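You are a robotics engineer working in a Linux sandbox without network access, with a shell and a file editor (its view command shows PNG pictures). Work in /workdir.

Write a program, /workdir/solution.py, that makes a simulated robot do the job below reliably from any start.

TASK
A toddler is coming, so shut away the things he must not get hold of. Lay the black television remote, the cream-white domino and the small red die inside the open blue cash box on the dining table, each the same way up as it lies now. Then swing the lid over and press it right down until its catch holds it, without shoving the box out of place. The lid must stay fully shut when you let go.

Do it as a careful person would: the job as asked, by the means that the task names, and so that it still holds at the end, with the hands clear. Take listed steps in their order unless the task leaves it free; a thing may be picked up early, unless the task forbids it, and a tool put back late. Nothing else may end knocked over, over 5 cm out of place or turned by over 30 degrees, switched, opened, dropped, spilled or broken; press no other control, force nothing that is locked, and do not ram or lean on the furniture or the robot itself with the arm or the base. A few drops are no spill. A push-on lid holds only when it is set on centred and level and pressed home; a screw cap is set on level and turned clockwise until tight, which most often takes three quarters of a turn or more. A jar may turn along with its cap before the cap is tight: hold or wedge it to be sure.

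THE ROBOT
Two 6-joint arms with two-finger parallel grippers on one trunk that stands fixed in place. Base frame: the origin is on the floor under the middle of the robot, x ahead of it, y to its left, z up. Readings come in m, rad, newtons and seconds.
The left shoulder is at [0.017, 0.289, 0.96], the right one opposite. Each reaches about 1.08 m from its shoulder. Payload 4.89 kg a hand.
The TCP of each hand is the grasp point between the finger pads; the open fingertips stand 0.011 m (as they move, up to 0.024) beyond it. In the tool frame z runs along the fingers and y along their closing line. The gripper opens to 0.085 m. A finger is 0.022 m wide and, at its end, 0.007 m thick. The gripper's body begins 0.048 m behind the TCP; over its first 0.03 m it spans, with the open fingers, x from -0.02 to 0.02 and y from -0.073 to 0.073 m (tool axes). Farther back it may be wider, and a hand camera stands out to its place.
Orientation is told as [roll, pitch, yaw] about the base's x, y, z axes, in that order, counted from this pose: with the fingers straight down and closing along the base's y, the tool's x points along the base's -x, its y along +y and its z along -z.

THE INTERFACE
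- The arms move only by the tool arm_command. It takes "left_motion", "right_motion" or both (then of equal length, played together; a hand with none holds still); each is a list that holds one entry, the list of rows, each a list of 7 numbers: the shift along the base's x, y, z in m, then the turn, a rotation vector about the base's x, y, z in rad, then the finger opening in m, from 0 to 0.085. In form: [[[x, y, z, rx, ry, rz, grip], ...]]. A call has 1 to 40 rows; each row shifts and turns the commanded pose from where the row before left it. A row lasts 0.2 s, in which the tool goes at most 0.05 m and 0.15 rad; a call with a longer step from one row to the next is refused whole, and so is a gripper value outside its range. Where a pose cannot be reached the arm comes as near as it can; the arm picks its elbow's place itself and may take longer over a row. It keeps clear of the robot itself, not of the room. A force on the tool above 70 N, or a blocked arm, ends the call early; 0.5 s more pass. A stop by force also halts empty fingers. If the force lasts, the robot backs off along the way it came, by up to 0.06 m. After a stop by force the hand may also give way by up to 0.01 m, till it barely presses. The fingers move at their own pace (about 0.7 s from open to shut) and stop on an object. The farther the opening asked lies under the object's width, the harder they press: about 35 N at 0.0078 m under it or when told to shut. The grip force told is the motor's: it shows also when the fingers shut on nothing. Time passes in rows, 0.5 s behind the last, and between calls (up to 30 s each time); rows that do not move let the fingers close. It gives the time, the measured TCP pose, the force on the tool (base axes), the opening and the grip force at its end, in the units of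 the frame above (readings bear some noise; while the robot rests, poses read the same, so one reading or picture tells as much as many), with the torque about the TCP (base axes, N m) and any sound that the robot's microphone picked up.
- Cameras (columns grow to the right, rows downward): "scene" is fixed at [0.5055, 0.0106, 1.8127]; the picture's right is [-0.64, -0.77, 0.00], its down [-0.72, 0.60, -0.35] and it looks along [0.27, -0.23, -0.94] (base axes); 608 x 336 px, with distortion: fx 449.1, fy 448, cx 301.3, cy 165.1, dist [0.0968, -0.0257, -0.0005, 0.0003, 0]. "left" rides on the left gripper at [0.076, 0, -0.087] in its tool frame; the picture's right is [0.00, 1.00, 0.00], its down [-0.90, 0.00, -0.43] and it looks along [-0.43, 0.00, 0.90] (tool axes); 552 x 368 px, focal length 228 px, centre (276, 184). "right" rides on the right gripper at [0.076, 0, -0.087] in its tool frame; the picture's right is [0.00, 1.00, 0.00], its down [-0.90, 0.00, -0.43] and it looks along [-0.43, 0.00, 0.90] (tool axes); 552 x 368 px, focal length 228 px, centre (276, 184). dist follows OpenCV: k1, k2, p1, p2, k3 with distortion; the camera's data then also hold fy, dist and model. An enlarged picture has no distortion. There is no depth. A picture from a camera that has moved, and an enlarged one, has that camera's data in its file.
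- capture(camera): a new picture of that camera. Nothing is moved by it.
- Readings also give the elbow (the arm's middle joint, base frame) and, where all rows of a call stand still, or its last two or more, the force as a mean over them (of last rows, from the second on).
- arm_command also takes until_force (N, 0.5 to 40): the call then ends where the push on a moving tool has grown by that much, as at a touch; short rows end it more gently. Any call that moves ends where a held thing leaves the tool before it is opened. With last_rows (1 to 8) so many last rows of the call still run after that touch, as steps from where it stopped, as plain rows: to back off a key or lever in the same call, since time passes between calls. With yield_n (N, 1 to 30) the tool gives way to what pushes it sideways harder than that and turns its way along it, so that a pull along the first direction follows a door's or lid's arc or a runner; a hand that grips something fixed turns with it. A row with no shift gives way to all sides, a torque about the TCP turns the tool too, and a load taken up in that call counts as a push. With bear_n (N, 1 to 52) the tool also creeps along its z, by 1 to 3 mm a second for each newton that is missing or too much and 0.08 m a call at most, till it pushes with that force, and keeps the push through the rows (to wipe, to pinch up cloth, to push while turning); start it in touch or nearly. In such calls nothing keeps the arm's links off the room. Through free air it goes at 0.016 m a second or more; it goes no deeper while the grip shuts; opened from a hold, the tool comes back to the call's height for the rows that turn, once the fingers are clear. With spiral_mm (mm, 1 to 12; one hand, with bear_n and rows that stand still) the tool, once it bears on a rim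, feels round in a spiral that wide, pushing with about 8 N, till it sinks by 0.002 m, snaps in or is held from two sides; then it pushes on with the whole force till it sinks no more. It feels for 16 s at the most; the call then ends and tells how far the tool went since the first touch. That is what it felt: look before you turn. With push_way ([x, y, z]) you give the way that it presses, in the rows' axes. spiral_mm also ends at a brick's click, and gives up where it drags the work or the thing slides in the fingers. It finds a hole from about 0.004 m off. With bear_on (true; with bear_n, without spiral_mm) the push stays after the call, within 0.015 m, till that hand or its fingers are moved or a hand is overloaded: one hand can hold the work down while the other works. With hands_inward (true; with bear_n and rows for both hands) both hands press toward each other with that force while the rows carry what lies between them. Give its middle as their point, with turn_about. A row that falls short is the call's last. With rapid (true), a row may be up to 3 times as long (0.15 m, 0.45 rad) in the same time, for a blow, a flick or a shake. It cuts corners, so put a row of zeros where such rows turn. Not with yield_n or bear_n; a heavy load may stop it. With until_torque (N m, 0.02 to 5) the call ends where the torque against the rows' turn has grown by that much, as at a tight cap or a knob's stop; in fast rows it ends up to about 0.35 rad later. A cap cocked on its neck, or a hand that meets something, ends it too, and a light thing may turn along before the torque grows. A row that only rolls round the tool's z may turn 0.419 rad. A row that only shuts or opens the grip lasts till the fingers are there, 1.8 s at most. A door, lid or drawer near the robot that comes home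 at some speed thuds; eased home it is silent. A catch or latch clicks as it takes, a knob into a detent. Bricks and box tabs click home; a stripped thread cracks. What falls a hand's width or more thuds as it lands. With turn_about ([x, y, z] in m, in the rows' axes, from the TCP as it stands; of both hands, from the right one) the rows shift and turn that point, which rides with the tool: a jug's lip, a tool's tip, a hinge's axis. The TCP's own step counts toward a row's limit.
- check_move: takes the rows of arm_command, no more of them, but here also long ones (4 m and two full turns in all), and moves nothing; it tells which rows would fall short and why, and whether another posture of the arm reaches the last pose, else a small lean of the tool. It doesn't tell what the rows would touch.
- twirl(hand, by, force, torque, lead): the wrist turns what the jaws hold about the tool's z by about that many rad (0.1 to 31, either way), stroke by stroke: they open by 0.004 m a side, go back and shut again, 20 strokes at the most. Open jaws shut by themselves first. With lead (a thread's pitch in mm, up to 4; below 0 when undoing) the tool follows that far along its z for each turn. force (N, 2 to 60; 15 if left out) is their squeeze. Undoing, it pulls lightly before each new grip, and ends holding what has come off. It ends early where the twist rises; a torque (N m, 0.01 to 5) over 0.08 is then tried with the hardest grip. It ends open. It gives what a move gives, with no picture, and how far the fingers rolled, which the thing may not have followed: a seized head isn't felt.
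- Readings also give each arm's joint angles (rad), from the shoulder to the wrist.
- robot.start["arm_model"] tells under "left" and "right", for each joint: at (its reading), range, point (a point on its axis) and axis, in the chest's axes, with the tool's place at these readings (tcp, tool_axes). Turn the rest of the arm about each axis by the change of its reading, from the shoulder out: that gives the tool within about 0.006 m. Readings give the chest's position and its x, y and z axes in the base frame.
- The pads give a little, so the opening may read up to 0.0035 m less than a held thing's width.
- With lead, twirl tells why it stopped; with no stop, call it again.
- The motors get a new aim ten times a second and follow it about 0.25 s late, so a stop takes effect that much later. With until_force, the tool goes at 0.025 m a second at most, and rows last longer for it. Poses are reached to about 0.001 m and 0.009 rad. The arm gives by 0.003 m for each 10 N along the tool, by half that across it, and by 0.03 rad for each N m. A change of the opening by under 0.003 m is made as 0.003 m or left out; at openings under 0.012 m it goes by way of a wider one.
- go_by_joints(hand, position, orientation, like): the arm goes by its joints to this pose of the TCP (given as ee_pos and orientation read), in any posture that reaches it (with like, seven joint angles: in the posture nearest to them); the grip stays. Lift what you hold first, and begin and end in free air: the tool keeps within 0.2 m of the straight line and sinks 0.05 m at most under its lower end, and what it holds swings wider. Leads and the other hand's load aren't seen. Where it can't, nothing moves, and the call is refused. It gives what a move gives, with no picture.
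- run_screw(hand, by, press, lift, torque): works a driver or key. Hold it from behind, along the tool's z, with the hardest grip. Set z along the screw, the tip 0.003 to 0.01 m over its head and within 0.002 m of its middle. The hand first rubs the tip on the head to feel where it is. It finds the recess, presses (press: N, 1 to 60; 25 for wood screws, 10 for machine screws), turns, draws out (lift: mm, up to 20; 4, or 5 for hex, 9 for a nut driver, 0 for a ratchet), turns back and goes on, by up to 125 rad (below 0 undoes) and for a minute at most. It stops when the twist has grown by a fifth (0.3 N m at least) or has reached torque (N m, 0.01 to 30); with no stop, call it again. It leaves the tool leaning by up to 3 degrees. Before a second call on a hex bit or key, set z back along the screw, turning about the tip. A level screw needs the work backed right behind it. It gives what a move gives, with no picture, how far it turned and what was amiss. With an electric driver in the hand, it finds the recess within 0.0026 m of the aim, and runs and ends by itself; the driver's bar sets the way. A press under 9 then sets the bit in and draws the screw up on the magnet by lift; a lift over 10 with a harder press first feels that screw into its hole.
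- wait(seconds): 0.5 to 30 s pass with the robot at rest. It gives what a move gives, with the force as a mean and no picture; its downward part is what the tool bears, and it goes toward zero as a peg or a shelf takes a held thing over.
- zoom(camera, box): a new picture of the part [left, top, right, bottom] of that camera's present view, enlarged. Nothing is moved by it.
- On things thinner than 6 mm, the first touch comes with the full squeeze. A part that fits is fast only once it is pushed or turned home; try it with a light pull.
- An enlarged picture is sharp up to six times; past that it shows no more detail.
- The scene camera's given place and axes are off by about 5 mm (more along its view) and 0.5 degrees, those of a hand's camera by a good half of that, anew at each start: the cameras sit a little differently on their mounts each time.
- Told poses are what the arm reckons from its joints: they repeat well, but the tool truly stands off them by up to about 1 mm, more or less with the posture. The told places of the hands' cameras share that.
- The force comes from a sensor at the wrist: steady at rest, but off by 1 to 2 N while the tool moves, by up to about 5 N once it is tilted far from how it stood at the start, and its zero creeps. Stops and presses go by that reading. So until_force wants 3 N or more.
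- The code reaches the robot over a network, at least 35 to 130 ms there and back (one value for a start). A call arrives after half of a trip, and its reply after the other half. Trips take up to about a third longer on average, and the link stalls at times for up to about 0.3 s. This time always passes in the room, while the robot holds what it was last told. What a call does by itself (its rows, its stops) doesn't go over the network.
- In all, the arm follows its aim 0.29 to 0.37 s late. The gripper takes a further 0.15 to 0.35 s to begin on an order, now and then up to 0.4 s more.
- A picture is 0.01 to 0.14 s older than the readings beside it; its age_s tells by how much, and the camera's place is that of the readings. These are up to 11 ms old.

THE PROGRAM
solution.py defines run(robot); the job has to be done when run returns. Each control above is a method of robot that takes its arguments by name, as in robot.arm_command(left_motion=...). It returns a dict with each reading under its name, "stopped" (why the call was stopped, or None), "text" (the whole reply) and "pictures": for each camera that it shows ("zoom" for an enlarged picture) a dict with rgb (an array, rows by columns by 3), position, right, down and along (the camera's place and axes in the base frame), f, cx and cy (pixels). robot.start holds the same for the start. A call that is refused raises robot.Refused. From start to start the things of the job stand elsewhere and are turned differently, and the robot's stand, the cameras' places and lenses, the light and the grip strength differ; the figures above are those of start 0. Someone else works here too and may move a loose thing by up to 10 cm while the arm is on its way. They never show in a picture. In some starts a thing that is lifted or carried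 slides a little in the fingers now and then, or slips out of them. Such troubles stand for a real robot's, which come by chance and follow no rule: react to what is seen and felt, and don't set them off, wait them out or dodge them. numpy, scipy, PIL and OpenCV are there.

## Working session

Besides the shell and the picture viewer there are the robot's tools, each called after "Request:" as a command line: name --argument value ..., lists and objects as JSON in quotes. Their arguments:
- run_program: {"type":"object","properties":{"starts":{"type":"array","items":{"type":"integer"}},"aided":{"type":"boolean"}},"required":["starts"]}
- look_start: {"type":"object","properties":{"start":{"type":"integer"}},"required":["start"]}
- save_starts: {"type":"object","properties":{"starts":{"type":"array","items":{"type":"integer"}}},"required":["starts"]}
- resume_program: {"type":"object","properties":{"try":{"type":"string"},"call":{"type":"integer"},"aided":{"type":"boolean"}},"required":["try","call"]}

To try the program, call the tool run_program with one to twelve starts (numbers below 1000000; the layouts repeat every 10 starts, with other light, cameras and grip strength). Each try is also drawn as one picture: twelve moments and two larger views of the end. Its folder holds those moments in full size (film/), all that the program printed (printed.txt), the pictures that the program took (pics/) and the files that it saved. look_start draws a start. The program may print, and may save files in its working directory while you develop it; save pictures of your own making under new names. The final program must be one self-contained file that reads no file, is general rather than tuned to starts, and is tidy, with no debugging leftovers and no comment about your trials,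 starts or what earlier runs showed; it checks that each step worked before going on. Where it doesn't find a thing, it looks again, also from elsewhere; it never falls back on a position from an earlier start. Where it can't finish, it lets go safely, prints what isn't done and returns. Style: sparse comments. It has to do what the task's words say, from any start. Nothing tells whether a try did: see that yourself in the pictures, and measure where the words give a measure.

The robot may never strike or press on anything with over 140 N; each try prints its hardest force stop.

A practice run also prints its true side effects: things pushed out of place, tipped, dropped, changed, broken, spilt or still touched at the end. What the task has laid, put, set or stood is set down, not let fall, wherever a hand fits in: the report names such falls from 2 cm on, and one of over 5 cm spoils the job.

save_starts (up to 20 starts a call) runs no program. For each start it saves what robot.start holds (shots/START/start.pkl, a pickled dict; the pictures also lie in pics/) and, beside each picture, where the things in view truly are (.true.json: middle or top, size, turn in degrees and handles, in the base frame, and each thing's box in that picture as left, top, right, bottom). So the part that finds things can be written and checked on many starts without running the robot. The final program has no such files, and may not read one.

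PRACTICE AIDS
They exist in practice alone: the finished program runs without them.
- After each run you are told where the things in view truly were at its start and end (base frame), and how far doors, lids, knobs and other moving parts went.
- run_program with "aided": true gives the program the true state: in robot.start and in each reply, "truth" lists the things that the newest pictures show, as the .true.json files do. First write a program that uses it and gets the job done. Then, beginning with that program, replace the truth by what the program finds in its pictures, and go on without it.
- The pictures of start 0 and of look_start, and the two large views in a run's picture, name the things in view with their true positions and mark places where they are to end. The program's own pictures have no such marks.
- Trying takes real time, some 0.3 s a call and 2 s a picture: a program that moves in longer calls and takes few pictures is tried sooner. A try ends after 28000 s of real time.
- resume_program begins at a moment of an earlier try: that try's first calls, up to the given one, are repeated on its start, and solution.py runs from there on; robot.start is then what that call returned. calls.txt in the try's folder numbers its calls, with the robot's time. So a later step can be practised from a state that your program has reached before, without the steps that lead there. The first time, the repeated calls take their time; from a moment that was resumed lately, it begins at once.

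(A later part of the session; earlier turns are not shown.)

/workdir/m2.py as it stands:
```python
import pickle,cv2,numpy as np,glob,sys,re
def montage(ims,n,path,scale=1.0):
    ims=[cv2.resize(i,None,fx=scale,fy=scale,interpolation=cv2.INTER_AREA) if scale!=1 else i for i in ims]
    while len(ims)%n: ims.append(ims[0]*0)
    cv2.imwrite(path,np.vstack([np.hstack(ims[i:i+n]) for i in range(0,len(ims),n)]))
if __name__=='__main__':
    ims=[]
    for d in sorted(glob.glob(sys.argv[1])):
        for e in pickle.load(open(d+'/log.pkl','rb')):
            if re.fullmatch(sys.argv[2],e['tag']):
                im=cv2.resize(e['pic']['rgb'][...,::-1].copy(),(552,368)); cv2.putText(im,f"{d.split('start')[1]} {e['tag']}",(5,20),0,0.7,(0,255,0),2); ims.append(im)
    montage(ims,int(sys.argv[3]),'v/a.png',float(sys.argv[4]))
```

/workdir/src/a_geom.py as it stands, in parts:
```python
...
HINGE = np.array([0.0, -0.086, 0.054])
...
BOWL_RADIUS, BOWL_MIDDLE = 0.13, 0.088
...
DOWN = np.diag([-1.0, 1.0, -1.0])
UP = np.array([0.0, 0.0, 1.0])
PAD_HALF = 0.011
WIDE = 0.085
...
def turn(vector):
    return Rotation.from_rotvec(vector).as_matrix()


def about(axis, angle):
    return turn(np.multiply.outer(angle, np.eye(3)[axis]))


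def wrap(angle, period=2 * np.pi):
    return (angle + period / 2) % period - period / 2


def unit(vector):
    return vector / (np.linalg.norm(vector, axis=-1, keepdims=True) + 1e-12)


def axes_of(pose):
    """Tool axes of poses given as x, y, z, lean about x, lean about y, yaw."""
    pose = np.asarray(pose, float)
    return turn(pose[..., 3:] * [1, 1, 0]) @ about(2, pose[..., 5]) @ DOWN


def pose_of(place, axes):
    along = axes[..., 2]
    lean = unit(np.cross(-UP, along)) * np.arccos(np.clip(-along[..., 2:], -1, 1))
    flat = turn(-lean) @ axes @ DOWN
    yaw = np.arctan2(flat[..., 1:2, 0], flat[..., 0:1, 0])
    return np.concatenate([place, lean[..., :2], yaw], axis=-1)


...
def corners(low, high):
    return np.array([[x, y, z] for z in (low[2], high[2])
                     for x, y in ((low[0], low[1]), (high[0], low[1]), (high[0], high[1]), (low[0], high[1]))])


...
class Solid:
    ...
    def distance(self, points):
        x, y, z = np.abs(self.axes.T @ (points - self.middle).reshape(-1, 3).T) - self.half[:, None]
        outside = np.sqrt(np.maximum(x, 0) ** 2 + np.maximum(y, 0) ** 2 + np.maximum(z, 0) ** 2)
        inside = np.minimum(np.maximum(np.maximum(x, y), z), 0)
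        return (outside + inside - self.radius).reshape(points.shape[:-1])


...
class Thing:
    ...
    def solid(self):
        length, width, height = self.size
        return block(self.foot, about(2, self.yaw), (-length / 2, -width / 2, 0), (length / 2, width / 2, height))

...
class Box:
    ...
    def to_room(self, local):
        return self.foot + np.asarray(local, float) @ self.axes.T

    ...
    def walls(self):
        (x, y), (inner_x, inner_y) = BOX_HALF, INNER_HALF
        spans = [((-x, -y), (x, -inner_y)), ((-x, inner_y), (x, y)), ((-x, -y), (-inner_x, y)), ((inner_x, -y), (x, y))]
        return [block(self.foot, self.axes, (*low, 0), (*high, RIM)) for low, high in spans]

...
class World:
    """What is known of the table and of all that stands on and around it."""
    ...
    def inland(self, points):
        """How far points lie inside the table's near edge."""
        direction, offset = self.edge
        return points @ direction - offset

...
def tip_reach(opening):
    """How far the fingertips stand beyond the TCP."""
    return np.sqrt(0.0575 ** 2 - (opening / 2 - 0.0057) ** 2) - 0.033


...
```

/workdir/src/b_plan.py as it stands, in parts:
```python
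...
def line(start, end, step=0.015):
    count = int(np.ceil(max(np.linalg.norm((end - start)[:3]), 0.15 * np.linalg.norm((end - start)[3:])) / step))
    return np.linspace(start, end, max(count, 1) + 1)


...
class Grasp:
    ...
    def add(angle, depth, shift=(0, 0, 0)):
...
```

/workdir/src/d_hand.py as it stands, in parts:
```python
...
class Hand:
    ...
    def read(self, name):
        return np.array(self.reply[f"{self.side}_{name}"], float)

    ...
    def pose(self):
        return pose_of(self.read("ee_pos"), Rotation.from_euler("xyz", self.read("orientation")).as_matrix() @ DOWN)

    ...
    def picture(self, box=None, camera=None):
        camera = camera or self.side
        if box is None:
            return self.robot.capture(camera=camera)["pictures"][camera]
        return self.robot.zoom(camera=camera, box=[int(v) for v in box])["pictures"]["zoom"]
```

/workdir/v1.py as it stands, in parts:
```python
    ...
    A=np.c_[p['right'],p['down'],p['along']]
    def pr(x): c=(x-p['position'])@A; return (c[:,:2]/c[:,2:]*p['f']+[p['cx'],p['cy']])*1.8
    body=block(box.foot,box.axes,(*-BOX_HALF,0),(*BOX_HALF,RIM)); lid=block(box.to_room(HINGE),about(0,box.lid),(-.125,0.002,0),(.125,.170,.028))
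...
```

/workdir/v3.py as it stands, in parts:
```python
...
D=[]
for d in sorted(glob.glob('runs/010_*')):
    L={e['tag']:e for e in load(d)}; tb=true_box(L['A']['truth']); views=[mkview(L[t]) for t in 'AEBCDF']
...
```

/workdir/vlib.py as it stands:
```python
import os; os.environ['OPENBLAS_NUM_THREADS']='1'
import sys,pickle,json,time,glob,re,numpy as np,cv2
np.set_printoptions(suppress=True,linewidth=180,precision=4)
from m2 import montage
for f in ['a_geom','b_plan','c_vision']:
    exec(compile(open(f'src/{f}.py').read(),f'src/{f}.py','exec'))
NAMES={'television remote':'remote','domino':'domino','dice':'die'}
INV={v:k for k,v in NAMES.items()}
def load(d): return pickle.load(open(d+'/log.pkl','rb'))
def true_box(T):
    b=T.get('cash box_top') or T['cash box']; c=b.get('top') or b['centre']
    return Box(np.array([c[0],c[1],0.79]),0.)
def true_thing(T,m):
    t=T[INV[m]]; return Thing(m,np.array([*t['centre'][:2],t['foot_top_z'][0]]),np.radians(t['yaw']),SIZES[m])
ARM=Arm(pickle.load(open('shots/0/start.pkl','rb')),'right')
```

View /workdir/v/a.png

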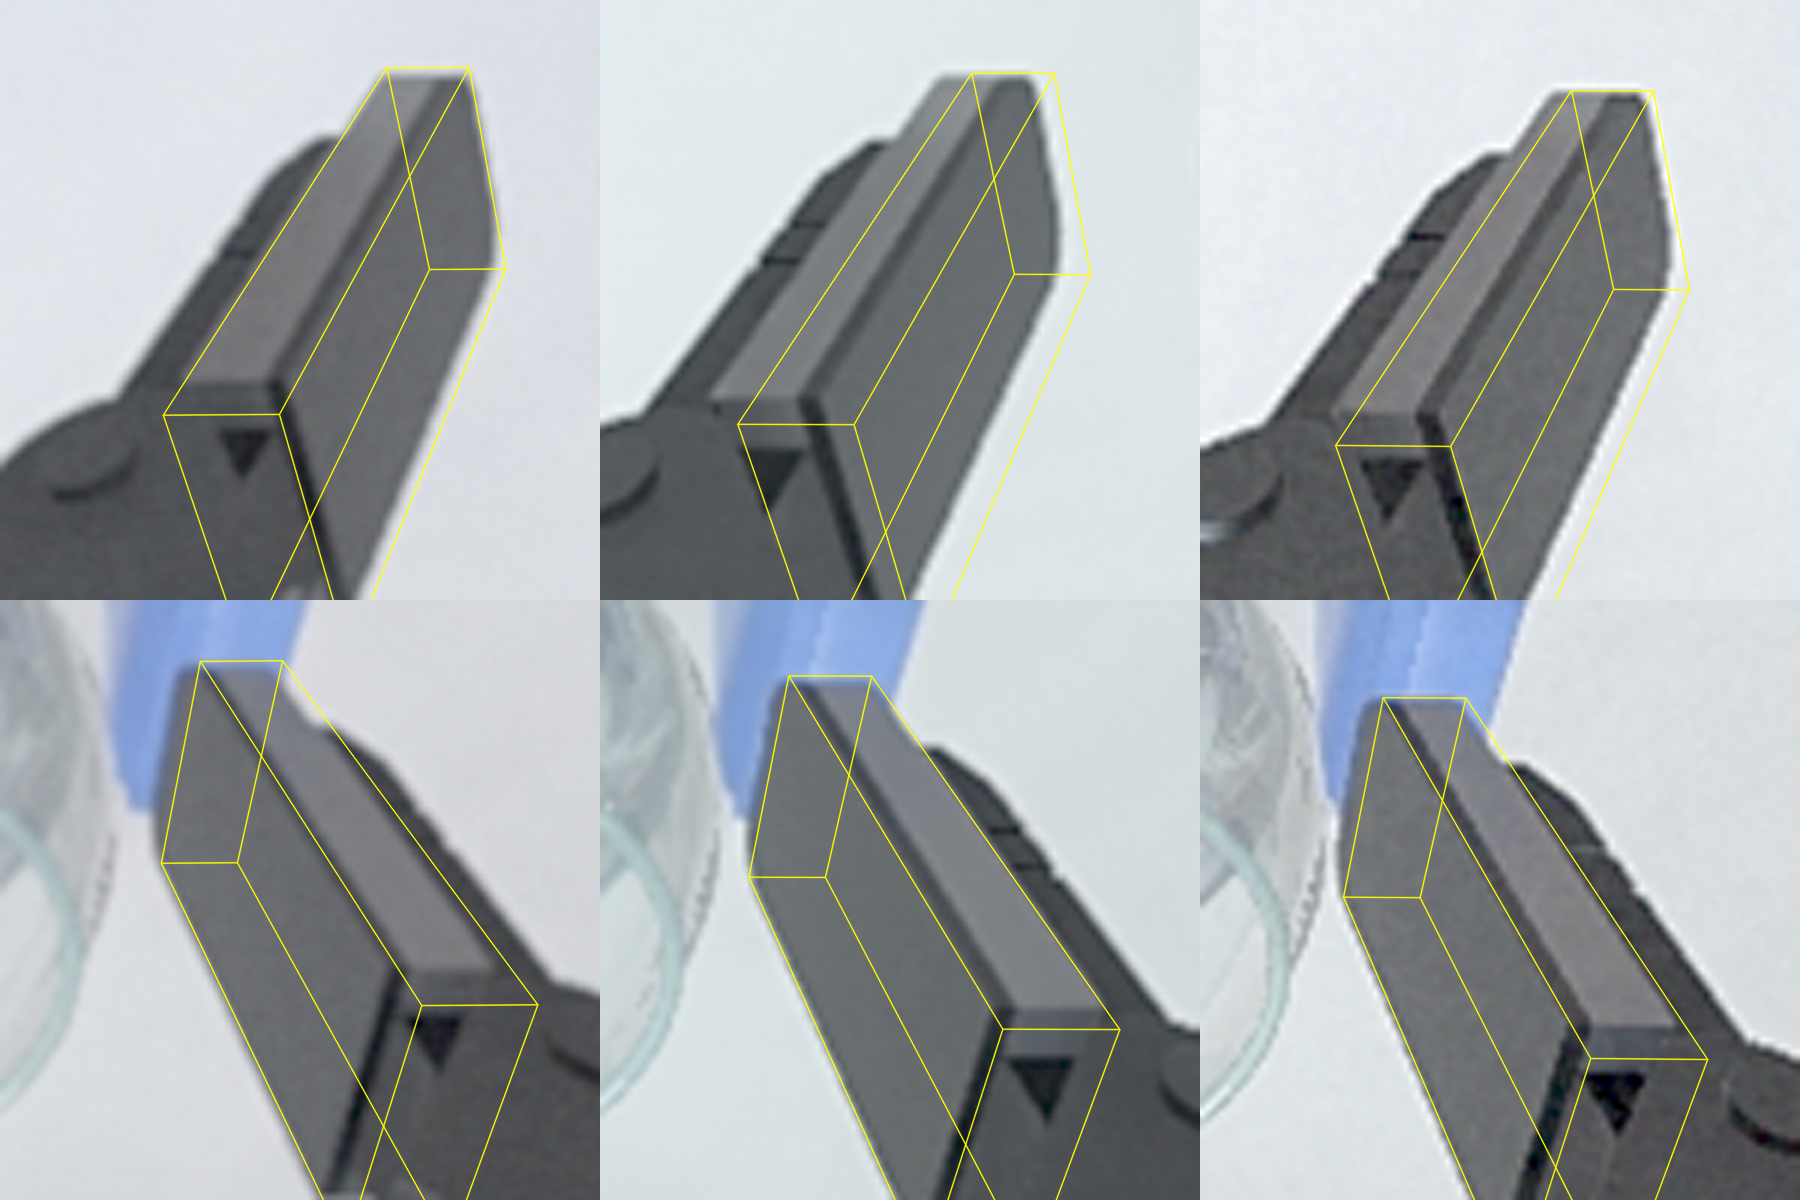

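```bash
cd /workdir && cat > src/c_vision.py <<'E'


# ---------------------------------------------------------------- seeing

def blur(image, sigma=0.7):
    return cv2.GaussianBlur(image, (0, 0), sigma)


def sample(image, pixels):
    flat = pixels.reshape(-1, 2).astype(np.float32)
    grid = np.resize(flat, (len(flat) // 1024 + 1, 1024, 2))
    return cv2.remap(image, grid, None, cv2.INTER_LINEAR).ravel()[:len(flat)].reshape(pixels.shape[:-1])


class View:
    """A picture, its camera and the parts of it that the camera's own hand leaves free."""

    def __init__(self, picture, pose=None, opening=WIDE, mount=np.zeros(6), tint=None):
        rgb, self.f, self.centre = picture["rgb"], picture["f"], np.array([picture["cx"], picture["cy"]]) - 0.5
        if "dist" in picture:
            lens = np.array([[self.f, 0, self.centre[0]], [0, picture["fy"], self.centre[1]], [0, 0, 1]])
            rgb = cv2.undistort(rgb, lens, np.array(picture["dist"]), None, lens * [1, self.f / picture["fy"], 1])
        self.told = np.array(picture["position"]), np.c_[picture["right"], picture["down"], picture["along"]]
        self.remount(mount)
        self.free = np.pad(np.ones((rgb.shape[0] - 6, rgb.shape[1] - 6), np.float32), 3)
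        self.pads = []
        if pose is not None:
            self.mask_hand(pose, opening)
        if tint is None:
            pixels = rgb[self.free > 0][::7] + 1.0
            pale = pixels[pixels.min(1) >= np.median(pixels.min(1))]
            tint = np.median(pale / pale.mean(1, keepdims=True), axis=0)
        self.tint = tint
        self.rgb = blur((rgb / tint).astype(np.float32))
        self.red, self.green, self.blue = np.log(self.rgb + 12).transpose(2, 0, 1)

    def remount(self, mount):
        """Corrects the camera's told place by a shift and a turn in its own axes."""
        eye, axes = self.told
        self.eye, self.axes = eye + axes @ mount[:3], axes @ turn(mount[3:])

    def project(self, points):
        local = (points - self.eye) @ self.axes
        return local[..., :2] / np.maximum(local[..., 2:], 0.01) * self.f + self.centre

    def cover(self, shapes):
        """Mask of the convex hulls of groups of points."""
        mask = np.zeros(self.free.shape, np.uint8)
        for shape in shapes:
            cv2.fillConvexPoly(mask, cv2.convexHull(np.round(self.project(shape) * 4).astype(np.int32)), 1, shift=2)
        return mask.astype(np.float32)

    def mask_hand(self, pose, opening):
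        tip, face = tip_reach(opening), opening / 2
        pad = corners((-PAD_HALF, face + P['pf'], tip - 0.035), (PAD_HALF, face + P['pt'], tip + P['pz']))
        finger = corners((-0.014, face - 0.003, tip - 0.045), (0.014, face + 0.012, tip + 0.003))
        links = np.r_[corners((-0.02, face - 0.003, tip - 0.055), (0.016, face + 0.034, tip - 0.042)),
                      corners((-0.02, 0.004, -0.085), (0.02, 0.06, -0.075))]
        palm = corners((-0.036, 0, -0.1), (0.036, 0.045, -0.068))
        parts = [pose[:3] + part * [1, side, 1] @ axes_of(pose).T for part in (pad, finger, links, palm) for side in (-1, 1)]
        self.pads = parts[:2]
        self.free *= 1 - self.cover(parts)

    def box_blue(self):
        return np.clip((self.blue - 0.7 * self.red - 0.3 * self.green - 0.12) / 0.3, 0, 1)

P=dict(pf=0.,pt=0.0075,pz=0.,rc=0.007,hx=0.125,hy=0.084,rim=0.053,foot=0.0,lx=0.125,ly=0.084,lo=0.086,l0=0.0,lt=0.028,lr=0.01)

def ring(half, inset, height):
    angles = np.radians(np.add.outer(np.arange(0, 360, 90), [0, 30, 60, 90]))
    signs = np.array([[1, 1], [-1, 1], [-1, -1], [1, -1]])[:, None]
    points = signs * (half - P['rc']) + (P['rc'] - inset) * np.stack([np.cos(angles), np.sin(angles)], axis=-1)
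    return np.c_[points.reshape(-1, 2), np.full(16, height)]


def box_shapes(box):
    """Points whose convex hulls are the box's body and its lid."""
    half, lid_half = np.array([P['hx'], P['hy']]), np.array([P['lx'], P['ly']])
    body = np.r_[ring(half, P['foot'], 0), ring(half, 0, P['rim'])]
    lid = np.concatenate([ring(lid_half, 0, P['l0'])] + [ring(lid_half, P['lr'] * (1 - np.cos(a)), P['lt'] - P['lr'] * (1 - np.sin(a)))
                                                  for a in np.radians([0, 30, 60, 90])])
    return [box.to_room(body), box.to_room(HINGE + (lid + [0, P['lo'], 0]) @ about(0, box.lid).T)]


def trace(view, shape, inside, free, reach, count):
    """Points on a convex shape's outline, as blends of its corners, with their normals and the edges found there."""
    pixels = view.project(shape)
    hull = cv2.convexHull(pixels.astype(np.float32), returnPoints=False)[:, 0]
    sides = pixels[np.roll(hull, -1)] - pixels[hull]
    ends = np.r_[0, np.cumsum(np.linalg.norm(sides, axis=1))]
    side, share = np.divmod(np.interp(np.linspace(0, ends[-1], count, False), ends, np.arange(len(ends))), 1)
    side, share, one = side.astype(int), share[:, None], np.eye(len(shape))
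    blends = one[hull[side]] * (1 - share) + one[np.roll(hull, -1)[side]] * share
    normals = unit(sides[side] @ [[0, -1], [1, 0]])
    steps = np.arange(-reach, reach + 0.1, 0.5)
    middles = view.project(blends @ shape)
    probes = middles[:, None] + steps[:, None] * normals[:, None]
    profiles = sample(inside, probes)
    good = (sample(free, probes).min(1) > 0.9) & (profiles[:, 0] > 0.5) & (profiles[:, -1] < 0.5)
    if reach > 5:
        offsets = steps[np.cumsum(profiles - 0.5, axis=1).argmax(1)]
    else:
        rise = np.diff(sample(view.rgb[..., 0], probes), axis=1)
        peaks = np.maximum(rise - 0.6 * rise.max(1, keepdims=True), 0) + 1e-6
        offsets = peaks @ (steps[1:] - 0.25) / peaks.sum(1)
    return blends[good], normals[good], (middles + offsets[:, None] * normals)[good]


def fit_box(views, box, reaches, mount=None):
    """Fits the box's outline to the views; given a mount, also how the hand's camera sits, from box and finger pads."""
    values = np.r_[box.foot, box.yaw, box.lid, 0, np.zeros(6) if mount is None else mount]
    usual = np.r_[values[:5], np.zeros(7)]
    spread = np.r_[1, 1, 1, 10, 0.03, 1, np.repeat([0.003, 0.005], 3) * (0.01 if mount is None else 1)]

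    def shapes_for(values):
        for view in views:
            view.remount(values[6:])
        return box_shapes(Box(values[:3], *values[3:5]))

    def misses(values, traces):
        shapes = shapes_for(values)
        return np.concatenate([((view.project(blends @ (shapes + view.pads)[part]) - found) * normals).sum(1) + values[5]
                               for view, part, blends, normals, found in traces])

    for reach in reaches:
        shapes, traces = shapes_for(values), []
        for view in views:
            for part in (0, 1):
                free = view.free * (1 - view.cover([shapes[1 - part]]))
                traces.append((view, part, *trace(view, shapes[part], view.box_blue(), free, reach, 150)))
            if mount is not None:
                dark = np.clip(1.2 - 2 * view.rgb[..., 1] / np.percentile(view.rgb[..., 1], 75), 0, 1)
                pale = 1 - view.box_blue()
                traces += [(view, 2 + k, *trace(view, pad, dark, pale, reach, 40)) for k, pad in enumerate(view.pads)]
        for _ in range(3):
            miss = misses(values, traces)
            slopes = np.array([misses(values + step, traces) - miss for step in 1e-4 * np.diag(spread)]).T / 1e-4
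            weights = 0.1 / (1 + (miss / (0.2 * reach)) ** 2)
            pull = slopes.T @ (weights * miss) + (values - usual) / spread
            values = values - spread * np.linalg.solve(slopes.T * weights @ slopes + np.eye(12), pull)
    global DEBUG; DEBUG = traces, misses(values, traces), values
    shapes_for(values)
    return Box(values[:3], *values[3:5]), values[6:]
E
cat > v2.py <<'E'
from vlib import *
import vlib
def mkview(e,mount=np.zeros(6),tint=None):
    return View(e['pic'],tint=tint) if 'scene' in e['tag'] else View(e['pic'],e['pose'],e['width'],mount,tint)
if __name__=='__main__':
  tags=sys.argv[1]; ims=[]; R=[]
  for d in sorted(glob.glob('runs/010_*')):
    L={e['tag']:e for e in load(d)}; tb=true_box(L['A']['truth']); views=[mkview(L[t]) for t in tags]
    t=time.time(); box,mount=fit_box(views,replace(tb,foot=tb.foot+[.005,-.005,.005]),(14,7,4,4),np.zeros(6))
    traces,miss,values=vlib.DEBUG
    R.append(np.r_[(box.foot-tb.foot)*1000,np.degrees([box.yaw,box.lid]),mount[:3]*1000,np.degrees(mount[3:]),np.median(abs(miss)),values[5]])
    if len(sys.argv)>2: print(d[-2:],R[-1].round(2),'t %.1f'%(time.time()-t),len(miss))
    if d[-2:] in sys.argv[2:]:
        k=0; I={id(v):cv2.resize((v.rgb*(0.6+0.4*v.free[...,None]))[...,::-1].clip(0,255).astype(np.uint8),None,fx=1.2,fy=1.2) for v in views}
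        for v,part,b,n,f in traces:
            for q,nn,m in zip(f,n,miss[k:k+len(f)]):
                cv2.line(I[id(v)],tuple(((q+.5)*1.2*16).astype(int)),tuple(((q+.5-nn*m*8)*1.2*16).astype(int)),(0,255,255),1,cv2.LINE_AA,4)
            k+=len(f)
        ims+=list(I.values())
  print(tags,'mean',np.mean(R,0).round(2),'\n   std',np.std(R,0).round(2))
  if ims: montage(ims,3,'v/a.png')
E
python v2.py AEBCDF 41; for t in ABCD ABC AEBD ABCF ABD; do python v2.py $t; done
```

```text
36 [ -0.63  -0.66  -2.6    0.15 104.52  -1.04   0.14  -3.23  -0.23  -0.03  -0.02   0.34  -1.2 ] t 0.1 906
37 [ -0.68   1.14  -0.22   0.07 104.76  -2.21  -0.53   1.72   0.01  -0.06   0.01   0.27  -1.07] t 0.1 907
38 [  0.02  -1.12  -2.65  -0.04 104.61  -1.15  -0.03  -1.35  -0.     0.01   0.33   0.32  -0.79] t 0.1 885
39 [  0.2   -0.28  -2.33  -0.07 104.7    2.2    0.5    0.91  -0.16  -0.16   0.21   0.31  -0.87] t 0.1 895
40 [ -0.12   0.58  -0.99  -0.01 104.72   2.18  -0.94   4.82   0.16   0.08   0.02   0.29  -0.89] t 0.1 869
41 [  0.45  -0.79  -0.8   -0.   104.63   1.05  -0.12   2.08  -0.09  -0.2   -0.22   0.38  -0.97] t 0.1 881
42 [  1.5   -0.72  -2.     0.16 104.54  -0.32  -0.03  -1.9   -0.1   -0.17   0.16   0.39  -0.81] t 0.2 869
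43 [  0.74   0.63  -1.22   0.15 104.77   3.09  -2.02  -2.49  -0.07   0.     0.2    0.36  -1.14] t 0.2 853
44 [ -0.11   0.67  -1.4   -0.01 104.9    1.16  -2.1    0.39  -0.18  -0.38  -0.27   0.39  -0.94] t 0.2 875
45 [  0.33  -0.88  -1.86   0.16 104.62   2.74  -4.81  -3.22   0.28  -0.22   0.22   0.33  -0.91] t 0.1 831
46 [  0.8   -0.99  -0.74   0.22 104.91  -0.1   -2.31  -2.2    0.16   0.    -0.01   0.41  -1.4 ] t 0.1 868
47 [ -0.58   1.71   0.75   0.04 104.99   1.78  -4.17   0.93   0.05  -0.1    0.     0.32  -0.97] t 0.1 882
AEBCDF mean [  0.16  -0.06  -1.34   0.07 104.72   0.78  -1.37  -0.3   -0.01  -0.1    0.05   0.34  -1.  ] 
   std [0.63 0.91 0.97 0.09 0.14 1.64 1.67 2.39 0.15 0.12 0.17 0.04 0.17]
ABCD mean [  0.22   0.28  -1.04   0.18 104.65   0.51  -1.43  -0.44  -0.    -0.02  -0.05   0.39  -1.09] 
   std [0.93 0.9  1.02 0.11 0.25 1.66 1.58 2.36 0.16 0.13 0.14 0.11 0.21]
ABC mean [  0.81  -0.08  -1.87   0.14 104.54   0.57  -1.43  -0.18  -0.03  -0.08  -0.09   0.34  -0.94] 
   std [1.2  0.73 1.78 0.16 0.28 1.55 1.67 2.15 0.13 0.12 0.12 0.12 0.12]
AEBD mean [  0.08  -0.35  -0.78   0.12 104.61   0.7   -1.33  -0.58  -0.01  -0.11  -0.01   0.41  -1.05] 
   std [0.78 0.92 1.46 0.15 0.22 1.62 1.52 2.29 0.16 0.1  0.09 0.09 0.21]
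ABCF mean [  0.33  -0.19  -1.81   0.1  104.66   0.78  -1.55   0.15  -0.04  -0.11   0.06   0.27  -0.94] 
   std [0.89 0.75 1.09 0.11 0.11 1.62 1.68 2.33 0.16 0.12 0.15 0.05 0.1 ]
ABD mean [  0.27  -0.13  -1.24   0.11 104.64   0.53  -1.29  -0.05  -0.01  -0.07   0.02   0.38  -1.03] 
   std [1.06 1.12 1.34 0.12 0.26 1.55 1.3  1.98 0.18 0.07 0.08 0.1  0.23]
```

```bash
cd /workdir && cat >> src/c_vision.py <<'E'


def box_match(views, box):
    """How well the box explains the blue in the views, up to 1."""
    shapes = box_shapes(box)
    return np.mean([np.vdot(view.cover(shapes), view.gain) for view in views])


def search_box(views):
    """The open box, roughly, with nothing known beforehand; None where there is none."""
    seeds = []
    for view in views:
        blue = view.box_blue() * view.free
        _, _, stats, middles = cv2.connectedComponentsWithStats((blue > 0.9).astype(np.uint8))
        view.gain = (3 * blue - view.free) / (2 * blue.sum() + 2000)
        for k in 1 + np.argsort(-stats[1:, 4])[:2]:
            ray = view.axes @ [*(middles[k] - view.centre), view.f]
            for area, yaw in product((0.02, 0.03, 0.04, 0.055, 0.07), np.radians(np.arange(0, 360, 30))):
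                middle = view.eye + ray * np.sqrt(area / stats[k, 4])
                seeds.append(np.r_[middle - about(2, yaw) @ [0, -0.06, 0.08], yaw])

    def misfit(values):
        return -box_match(views, Box(values[:3], values[3]))

    fits = [minimize(misfit, seed, method="Nelder-Mead", options=dict(
        initial_simplex=seed + np.r_[np.zeros((1, 4)), np.diag([0.04, 0.04, 0.04, 0.3])], xatol=0.002, fatol=0.002))
        for seed in sorted(seeds, key=misfit)[:10]]
    best = min(fits, key=lambda fit: fit.fun, default=None)
    global DEBUG; DEBUG=sorted([(round(f.fun,2),round(np.degrees(wrap(f.x[3])))) for f in fits])
    return Box(best.x[:3], best.x[3]) if best and best.fun < -0.2 else None
E
cat > v5.py <<'E'
from v2 import *
def start_sets():
    for s in range(20):
        st=pickle.load(open(f'shots/{s}/start.pkl','rb')); T={t['name']+('_top' if 'top' in t else ''):t for t in json.load(open(f'shots/{s}/pics/000_scene.true.json'))['things']}
        yield s,[View(st['pictures']['scene'])]+[View(st['pictures'][h],pose_of(np.array(st[h+'_ee_pos']),Rotation.from_euler('xyz',st[h+'_orientation']).as_matrix()@DOWN),st[h+'_grip_width']) for h in ('left','right')],true_box(T)
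    for d in sorted(glob.glob('runs/010_*')):
        L={e['tag']:e for e in load(d)}; yield d[-2:],[mkview(L['start_'+t]) for t in ('scene','left','right')],true_box(L['A']['truth'])
if __name__=='__main__':
  ims=[]
  for s,views,tb in start_sets():
    t=time.time(); box=search_box(views); D=vlib.DEBUG; t=time.time()-t
    b2,_=fit_box(views,box,(7,4))
    print(s,((box.foot-tb.foot)*1000).round(),np.degrees(wrap(box.yaw)).round(1),'|',((b2.foot-tb.foot)*1000).round(),np.degrees(wrap(b2.yaw)).round(1),[round(float(np.vdot(v.cover(box_shapes(box)),v.gain)),2) for v in views],[(float(a),b) for a,b in D if abs(b)>20][:1],'%.1f'%t)
E
python v5.py
```

```text
0 [ 11.   1. -10.] -0.5 | [ 6.  3. -7.] 0.3 [0.76, 0.76, 0.68] [(-0.54, -82)] 0.4
1 [4. 0. 1.] -0.3 | [-1.  0.  2.] 0.3 [0.53, 0.25, 0.72] [(-0.33, 61)] 0.5
2 [10.  5. -1.] -0.6 | [7. 4. 1.] -0.4 [0.66, 0.34, 0.84] [(-0.54, 90)] 0.4
3 [ 1. -3.  5.] 2.8 | [-3. -5.  3.] 1.0 [0.35, 0.31, 0.67] [(-0.29, 85)] 0.5
4 [ 5. -2. -3.] -1.5 | [ 1.  1. -3.] -1.4 [0.48, 0.77, 0.69] [(-0.48, -85)] 0.4
5 [12.  1. -8.] 1.2 | [10. -1. -4.] 0.3 [0.28, 0.46, 0.47] [(-0.32, 38)] 0.5
6 [10.  4. -5.] 1.6 | [ 6. -2.  3.] 0.8 [0.66, 0.24, 0.62] [(-0.37, 89)] 0.4
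7 [ 7.  3. -5.] -0.5 | [ 1.  1. -1.] 0.1 [0.77, 0.22, 0.66] [(-0.38, 96)] 0.4
8 [10. -1. -0.] 0.2 | [ 1. -4.  6.] 0.5 [0.53, 0.29, 0.69] [(-0.36, 93)] 0.4
9 [ 11.   2. -10.] -1.0 | [ 7.  1. -8.] -0.2 [0.75, 0.27, 0.8] [(-0.54, 90)] 0.4
10 [-1.  6. -0.] 0.2 | [-10.   5.   3.] -0.0 [0.88, 0.21, 0.56] [(-0.35, -179)] 0.5
11 [ 18.   9. -10.] 0.0 | [-2.  0.  1.] -0.1 [0.27, 0.26, 0.67] [(-0.28, 84)] 0.4
12 [ 20.   4. -21.] -1.2 | [ 15.   4. -15.] -0.6 [0.73, 0.3, 0.67] [(-0.38, 91)] 0.5
13 [ 5. -3. 11.] 0.0 | [ 1. -3. 14.] 0.8 [0.55, 0.75, 0.69] [(-0.4, -67)] 0.4
14 [ 2.  1. -5.] 0.7 | [ 1.  0. -4.] 0.3 [0.88, 0.37, 0.63] [(-0.47, 93)] 0.4
15 [ 6. -5.  6.] 1.9 | [ 2. -6.  2.] 0.8 [0.7, 0.33, 0.59] [(-0.39, 80)] 0.4
16 [ 15.   2. -10.] 0.6 | [ 8. -2. -5.] -0.1 [0.65, 0.27, 0.69] [(-0.48, 91)] 0.4
17 [1. 3. 1.] 0.1 | [-3.  1.  6.] 0.4 [0.86, 0.34, 0.73] [(-0.54, 84)] 0.4
18 [5. 1. 4.] 0.5 | [ 3. -1.  8.] 0.3 [0.77, 0.32, 0.67] [(-0.35, -83)] 0.4
19 [2. 3. 4.] 0.4 | [-2. -5.  6.] 0.4 [0.78, 0.39, 0.69] [(-0.41, -81)] 0.5
36 [ 20.   3. -18.] 0.4 | [ 19.   3. -19.] -0.2 [0.88, 0.32, 0.2] [(-0.42, 85)] 0.3
37 [8. 8. 1.] 0.4 | [-1.  3. 13.] 0.3 [0.28, 0.31, 0.62] [(-0.29, 53)] 0.4
38 [ 1.  2. -9.] -0.5 | [-0.  0. -7.] 0.1 [0.64, 0.21, 0.66] [(-0.38, -176)] 0.4
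39 [ 8.  5. -4.] 1.5 | [ 5.  2. -1.] 1.1 [0.55, 0.33, 0.56] [(-0.29, 85)] 0.4
40 [ 7. -2.  3.] 0.4 | [-2. -4.  5.] 0.3 [0.63, 0.3, 0.77] [(-0.44, 90)] 0.4
41 [ 8.  4. -4.] 0.4 | [-6. -1.  6.] 0.9 [0.34, 0.38, 0.65] [(-0.34, 43)] 0.4
42 [ 4.  2. -0.] 1.2 | [ 7.  2. -3.] 0.1 [0.71, 0.31, 0.14] [(-0.3, 84)] 0.4
43 [ 6. -3.  6.] -0.2 | [ 3. -3.  7.] -0.4 [0.52, 0.29, 0.72] [(-0.39, 76)] 0.4
44 [ 4. -0.  7.] -0.9 | [-5.  1.  6.] 0.3 [0.5, 0.34, 0.68] [(-0.33, -48)] 0.4
45 [10.  5. -7.] 0.0 | [-0.  4. -4.] -0.5 [0.63, 0.26, 0.63] [(-0.37, 94)] 0.4
46 [-4.  2.  1.] -0.8 | [2. 6. 2.] -1.2 [0.68, 0.22, 0.57] [(-0.35, 60)] 0.4
47 [13.  6. -6.] -0.3 | [10.  4. -2.] -0.6 [0.37, 0.31, 0.62] [(-0.3, 83)] 0.5
```

```bash
cd /workdir && cat >> src/c_vision.py <<'E'


def pooled(views, images, masks, points):
    """Mean of the images at the points, over the last axis of points and all views, and the share that was seen."""
    total = weight = 0
    for view, image, mask in zip(views, images, masks):
        pixels = view.project(points)
        total, weight = total + sample(image * mask, pixels).mean(-1), weight + sample(mask, pixels).mean(-1)
    return total / (weight + 0.3)


def find_edge(views, box):
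    """The table's edge toward the robot, where its grey gives way to wood, as inward direction and offset."""
    angles, gaps = np.meshgrid(np.radians(np.arange(-45, 46, 1.0)), np.arange(0.09, 0.7, 0.004))
    axes = about(2, angles.ravel())
    feet = box.foot - gaps.reshape(-1, 1) * axes[:, :, 0]
    points = feet[:, None] + np.linspace(-0.45, 0.45, 25)[:, None] * axes[:, None, :, 1]
    wood = [np.clip((view.red - view.blue) / 0.3, 0, 1) for view in views]
    masks = [view.free * (1 - view.cover(box_shapes(box))) for view in views]
    outer, inner = (pooled(views, wood, masks, points + shift * axes[:, None, :, 0]) for shift in (-0.006, 0.006))
    best = np.argmax(outer - inner)
    global DEBUG; DEBUG=(outer-inner)[best]
    return (axes[best, :, 0], feet[best] @ axes[best, :, 0]) if (outer - inner)[best] > 0.25 else None


def find_bowl(views, world):
    """The foot of the glass bowl, a round patch of fine detail that keeps its place in all views."""
    span = np.arange(-0.6, 0.6, 0.008)
    feet = world.box.foot + np.stack(np.meshgrid(span, span, [0]), axis=-1).reshape(-1, 3)
    known = world.box.walls() + [thing.solid() for thing in world.things.values()]
    feet = feet[(world.inland(feet) > 0.1) & (np.min([solid.distance(feet) for solid in known], axis=0) > 0.07)]
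    circle = about(2, np.arange(24) * np.pi / 12)[:, :, 0]
    details = [np.clip(blur(np.abs(view.green - blur(view.green, 1.5)), 1.0) / P.get('det',0.015) - 0.4, 0, 1) for view in views]
    masks = [cv2.erode(view.free * (1 - view.cover(box_shapes(world.box))), np.ones((7, 7))) for view in views]

    def on_ring(radius, height):
        return pooled(views, details, masks, feet[:, None] + radius * circle + UP * height)

    scores = on_ring(0.03, 0.015) + on_ring(0.055, 0.015) + on_ring(0.12, BOWL_MIDDLE) - 2 * on_ring(0.145, BOWL_MIDDLE)
    global DEBUG; DEBUG=scores.max(),scores[np.linalg.norm(feet-feet[scores.argmax()],axis=1)>0.1].max(),details
    return feet[scores.argmax()] if scores.max() > 0.5 else None
E
cat > v6.py <<'E'
from v2 import *
tags=sys.argv[1]; ims=[]
for d in sorted(glob.glob('runs/010_*')):
    L={e['tag']:e for e in load(d)}; tb=true_box(L['A']['truth']); views=[mkview(L[t]) for t in tags]
    box,mount=fit_box(views,tb,(14,7,4,4),np.zeros(6)); w=World(box)
    t=time.time(); w.edge=find_edge(views,box); s=vlib.DEBUG; t1=time.time()-t; t=time.time()
    b=find_bowl(views,w); D=vlib.DEBUG
    print(d[-2:],np.degrees(np.arctan2(w.edge[0][1],w.edge[0][0])).round(1),'%.3f s%.2f'%(w.inland(tb.foot),s),'bowl',None if b is None else ((b-tb.foot-[.23,-.23,0])*1000).round(),np.round(D[:2],2),'%.1f %.1f'%(t1,time.time()-t))
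    if d[-2:] in ('42','46','37'): ims+=[(x*255).astype(np.uint8) for x in D[2]]
montage(ims,len(tags),'v/a.png',0.6)
E
python v6.py AEBCDF; python v6.py ABCD
```

```text
36 0.0 0.223 s0.79 bowl [-23.  -3.  -3.] [1.82 1.18] 0.2 0.2
37 0.0 0.219 s0.76 bowl [-23.  -1.  -1.] [1.95 1.04] 0.1 0.2
38 0.0 0.218 s0.76 bowl [-22.  -3.  -3.] [1.89 1.07] 0.1 0.2
39 0.0 0.218 s0.79 bowl [-22.  -2.  -2.] [1.72 1.04] 0.1 0.2
40 0.0 0.218 s0.82 bowl [-22.  -1.  -1.] [1.99 1.12] 0.1 0.2
41 0.0 0.218 s0.82 bowl [-22. -11.  -1.] [1.93 1.16] 0.1 0.2
42 0.0 0.216 s0.80 bowl [-20.  -3.  -2.] [1.86 1.13] 0.1 0.2
43 0.0 0.217 s0.79 bowl [-21.  -1.  -1.] [1.77 1.13] 0.1 0.2
44 0.0 0.222 s0.77 bowl [-22.  -1.  -2.] [1.94 1.16] 0.1 0.2
45 0.0 0.222 s0.77 bowl [-22.  -3.  -2.] [1.99 1.14] 0.1 0.2
46 0.0 0.221 s0.60 bowl [-29. -19.  -1.] [1.67 1.17] 0.1 0.2
47 0.0 0.222 s0.74 bowl [-30.  -8.   0.] [1.88 1.21] 0.1 0.2
36 0.0 0.222 s0.77 bowl [-30. -10.  -2.] [1.68 1.23] 0.1 0.2
37 0.0 0.220 s0.74 bowl [-32.  -8.  -1.] [1.81 1.22] 0.1 0.1
38 0.0 0.218 s0.75 bowl [-22. -11.  -2.] [1.75 1.27] 0.1 0.1
39 0.0 0.222 s0.78 bowl [-30. -25.  -2.] [1.62 1.31] 0.1 0.1
40 0.0 0.218 s0.81 bowl [-30. -10.   0.] [1.89 1.21] 0.1 0.1
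41 0.0 0.217 s0.80 bowl [-21. -11.  -1.] [1.82 1.27] 0.1 0.1
42 0.0 0.221 s0.77 bowl [-29. -10.  -2.] [1.76 1.46] 0.1 0.1
43 0.0 0.221 s0.77 bowl [-21.  -1.  -2.] [1.58 1.22] 0.1 0.2
44 0.0 0.221 s0.76 bowl [-29.  -9.  -1.] [1.75 1.35] 0.1 0.1
45 0.0 0.222 s0.77 bowl [-30. -10.  -1.] [1.87 1.35] 0.1 0.1
46 0.0 0.221 s0.56 bowl [-29. -26.  -0.] [1.59 1.33] 0.1 0.1
47 0.0 0.223 s0.70 bowl [-31.  -8.   1.] [1.91 1.23] 0.1 0.2
```

View /workdir/v/a.png

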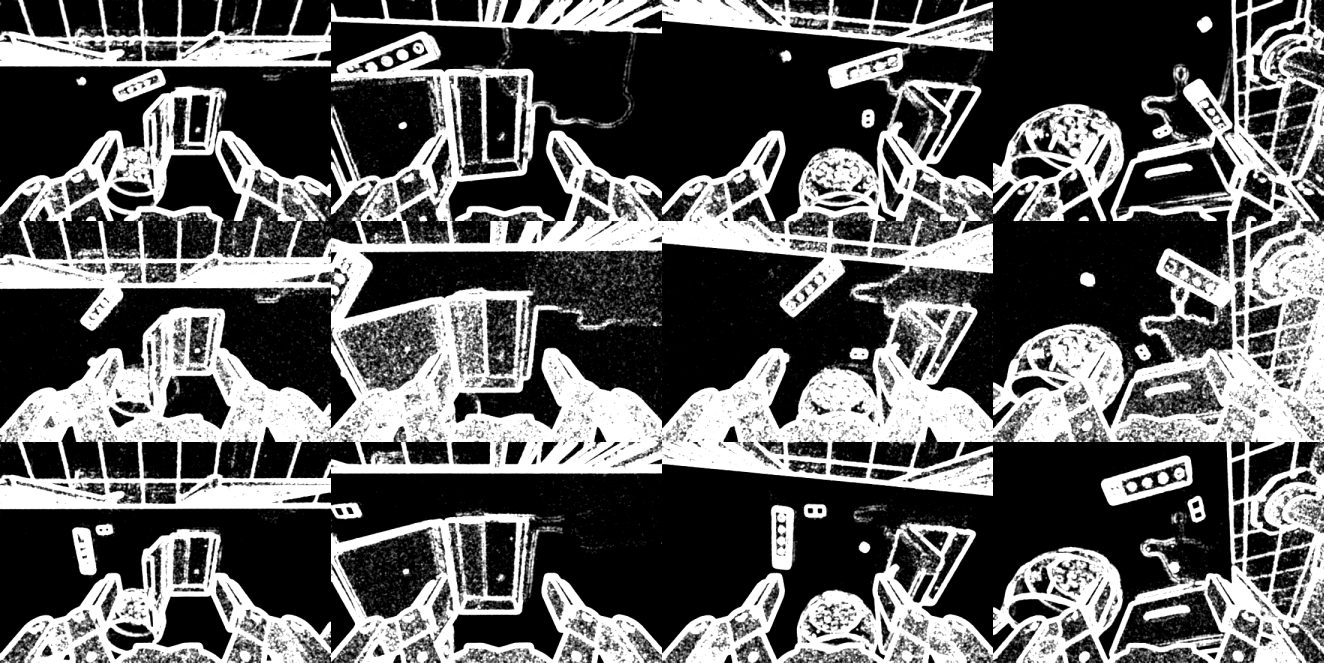

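```bash
cd /workdir && python - <<'E'
s=open('src/c_vision.py').read()
a=s.index("def pooled"); 
s=s[:a]+'''def pooled(views, images, masks, points):
    """Mean of the images over all views and over the last axis of points, which is a function of the view."""
    total = weight = 0
    for view, image, mask in zip(views, images, masks):
        pixels = view.project(points(view))
        total, weight = total + sample(image * mask, pixels).mean(-1), weight + sample(mask, pixels).mean(-1)
    return total / (weight + 0.3)


def find_edge(views, box):
    """The table's edge toward the robot, where its grey gives way to wood, as inward direction and offset."""
    angles, gaps = np.meshgrid(np.radians(np.arange(-45, 46, 1.0)), np.arange(0.09, 0.7, 0.004))
    axes = about(2, angles.ravel())
    inward, feet = axes[:, :, 0], box.foot - gaps.reshape(-1, 1) * axes[:, :, 0]
    points = feet[:, None] + np.linspace(-0.45, 0.45, 25)[:, None] * axes[:, None, :, 1]
    wood = [np.clip((view.red - view.blue) / 0.3, 0, 1) for view in views]
    masks = [view.free * (1 - view.cover(box_shapes(box))) for view in views]
    outer, inner = (pooled(views, wood, masks, lambda view: points + shift * inward[:, None]) for shift in (-0.006, 0.006))
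    best = np.argmax(outer - inner)
    return (inward[best], feet[best] @ inward[best]) if outer[best] - inner[best] > 0.25 else None


def find_bowl(views, world):
    """The foot of the glass bowl, a round patch of fine detail that keeps its place in all views."""
    span = np.arange(-0.6, 0.6, 0.008)
    feet = world.box.foot + np.stack(np.meshgrid(span, span, [0]), axis=-1).reshape(-1, 3)
    known = world.box.walls() + [thing.solid() for thing in world.things.values()]
    feet = feet[(world.inland(feet) > 0.1) & (np.min([solid.distance(feet) for solid in known], axis=0) > 0.07)]
    circle = about(2, np.arange(24) * np.pi / 12)[:, :, 0]
    details = [np.clip(blur(np.abs(view.green - blur(view.green, 1.5)), 1.0) / 0.02 - 0.4, 0, 1) for view in views]
    masks = [cv2.erode(view.free * (1 - view.cover(box_shapes(world.box))), np.ones((7, 7))) for view in views]

    def on_ring(radius, height):
        def points(view):
            rays = unit(feet + UP * height - view.eye)[:, None]
            return feet[:, None] + UP * height + radius * unit(np.cross(rays, circle))
        return pooled(views, details, masks, points)

    scores = on_ring(0.03, 0.015) + on_ring(0.105, BOWL_MIDDLE) + on_ring(0.122, BOWL_MIDDLE) - 2 * on_ring(0.145, BOWL_MIDDLE)
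    global DEBUG; DEBUG=scores.max(),scores[np.linalg.norm(feet-feet[scores.argmax()],axis=1)>0.1].max(),details
    return feet[scores.argmax()] if scores.max() > 0.5 else None
'''
open('src/c_vision.py','w').write(s)
E
sed -i 's/s=vlib.DEBUG;/s=0;/' v6.py; python v6.py AEBCDF;  python v6.py ABCD; python v6.py ABCF; python m2.py 'runs/00[89]_*' 'pre_domino_z' 5 0.7
```

```text
36 0.0 0.223 s0.00 bowl [ -7. -11.  -3.] [1.44 0.84] 0.2 0.5
37 0.0 0.219 s0.00 bowl [ 1. -1. -1.] [1.73 0.85] 0.2 0.5
38 0.0 0.218 s0.00 bowl [ -6. -11.  -3.] [1.67 0.86] 0.2 0.4
39 0.0 0.218 s0.00 bowl [-6. -2. -2.] [1.62 0.87] 0.2 0.4
40 0.0 0.218 s0.00 bowl [-6. -1. -1.] [1.67 0.85] 0.2 0.4
41 0.0 0.218 s0.00 bowl [-6. -3. -1.] [1.99 0.94] 0.2 0.4
42 0.0 0.216 s0.00 bowl [-4. -3. -2.] [2.   1.02] 0.2 0.4
43 0.0 0.217 s0.00 bowl [-5. -1. -1.] [1.59 0.89] 0.2 0.4
44 0.0 0.222 s0.00 bowl [-6. -1. -2.] [2.08 0.93] 0.2 0.4
45 0.0 0.222 s0.00 bowl [-6. -3. -2.] [2.11 0.94] 0.2 0.4
46 0.0 0.221 s0.00 bowl [ 3. -3. -1.] [1.67 0.9 ] 0.2 0.4
47 0.0 0.222 s0.00 bowl [-6. -0.  0.] [1.96 0.91] 0.2 0.4
36 0.0 0.222 s0.00 bowl [ 2. -2. -2.] [1.52 0.93] 0.1 0.3
37 0.0 0.220 s0.00 bowl [ 0. -0. -1.] [1.75 0.96] 0.1 0.3
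38 0.0 0.218 s0.00 bowl [  2. -11.  -2.] [1.61 1.07] 0.1 0.3
39 0.0 0.222 s0.00 bowl [-6. -1. -2.] [1.56 1.09] 0.1 0.3
40 0.0 0.218 s0.00 bowl [  2. -10.   0.] [1.65 0.9 ] 0.1 0.3
41 0.0 0.217 s0.00 bowl [-5. -3. -1.] [1.96 0.98] 0.1 0.3
42 0.0 0.221 s0.00 bowl [  3. -10.  -2.] [1.98 1.28] 0.1 0.3
43 0.0 0.221 s0.00 bowl [ 3. -9. -2.] [1.51 1.07] 0.1 0.3
44 0.0 0.221 s0.00 bowl [-5. -1. -1.] [2.03 1.17] 0.1 0.3
45 0.0 0.222 s0.00 bowl [-6. -2. -1.] [2.06 1.17] 0.1 0.3
46 0.0 0.221 s0.00 bowl [ 3. -2. -0.] [1.81 1.06] 0.1 0.3
47 0.0 0.223 s0.00 bowl [1. 0. 1.] [1.95 0.94] 0.1 0.3
36 0.0 0.221 s0.00 bowl [ -5. -11.  -3.] [1.38 0.85] 0.1 0.3
37 0.0 0.223 s0.00 bowl [-7. -1. -3.] [1.71 0.93] 0.1 0.3
38 0.0 0.222 s0.00 bowl [-6. -3. -3.] [1.64 0.92] 0.1 0.3
39 0.0 0.222 s0.00 bowl [-6. -2. -2.] [1.6  0.85] 0.1 0.3
40 0.0 0.222 s0.00 bowl [-6.  6. -0.] [1.6  0.88] 0.1 0.3
41 0.0 0.222 s0.00 bowl [-6. -2. -1.] [1.93 0.86] 0.1 0.3
42 0.0 0.221 s0.00 bowl [-5. -3. -2.] [1.98 1.08] 0.1 0.3
43 0.0 0.220 s0.00 bowl [-4.  6. -2.] [1.55 0.87] 0.1 0.3
44 0.0 0.222 s0.00 bowl [-6. -1. -1.] [2.04 0.92] 0.1 0.3
45 0.0 0.221 s0.00 bowl [-5. -3. -2.] [2.06 0.91] 0.1 0.3
46 0.0 0.220 s0.00 bowl [-4.  4. -2.] [1.59 0.92] 0.1 0.3
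47 0.0 0.223 s0.00 bowl [-7.  7.  1.] [1.87 0.9 ] 0.1 0.3
```

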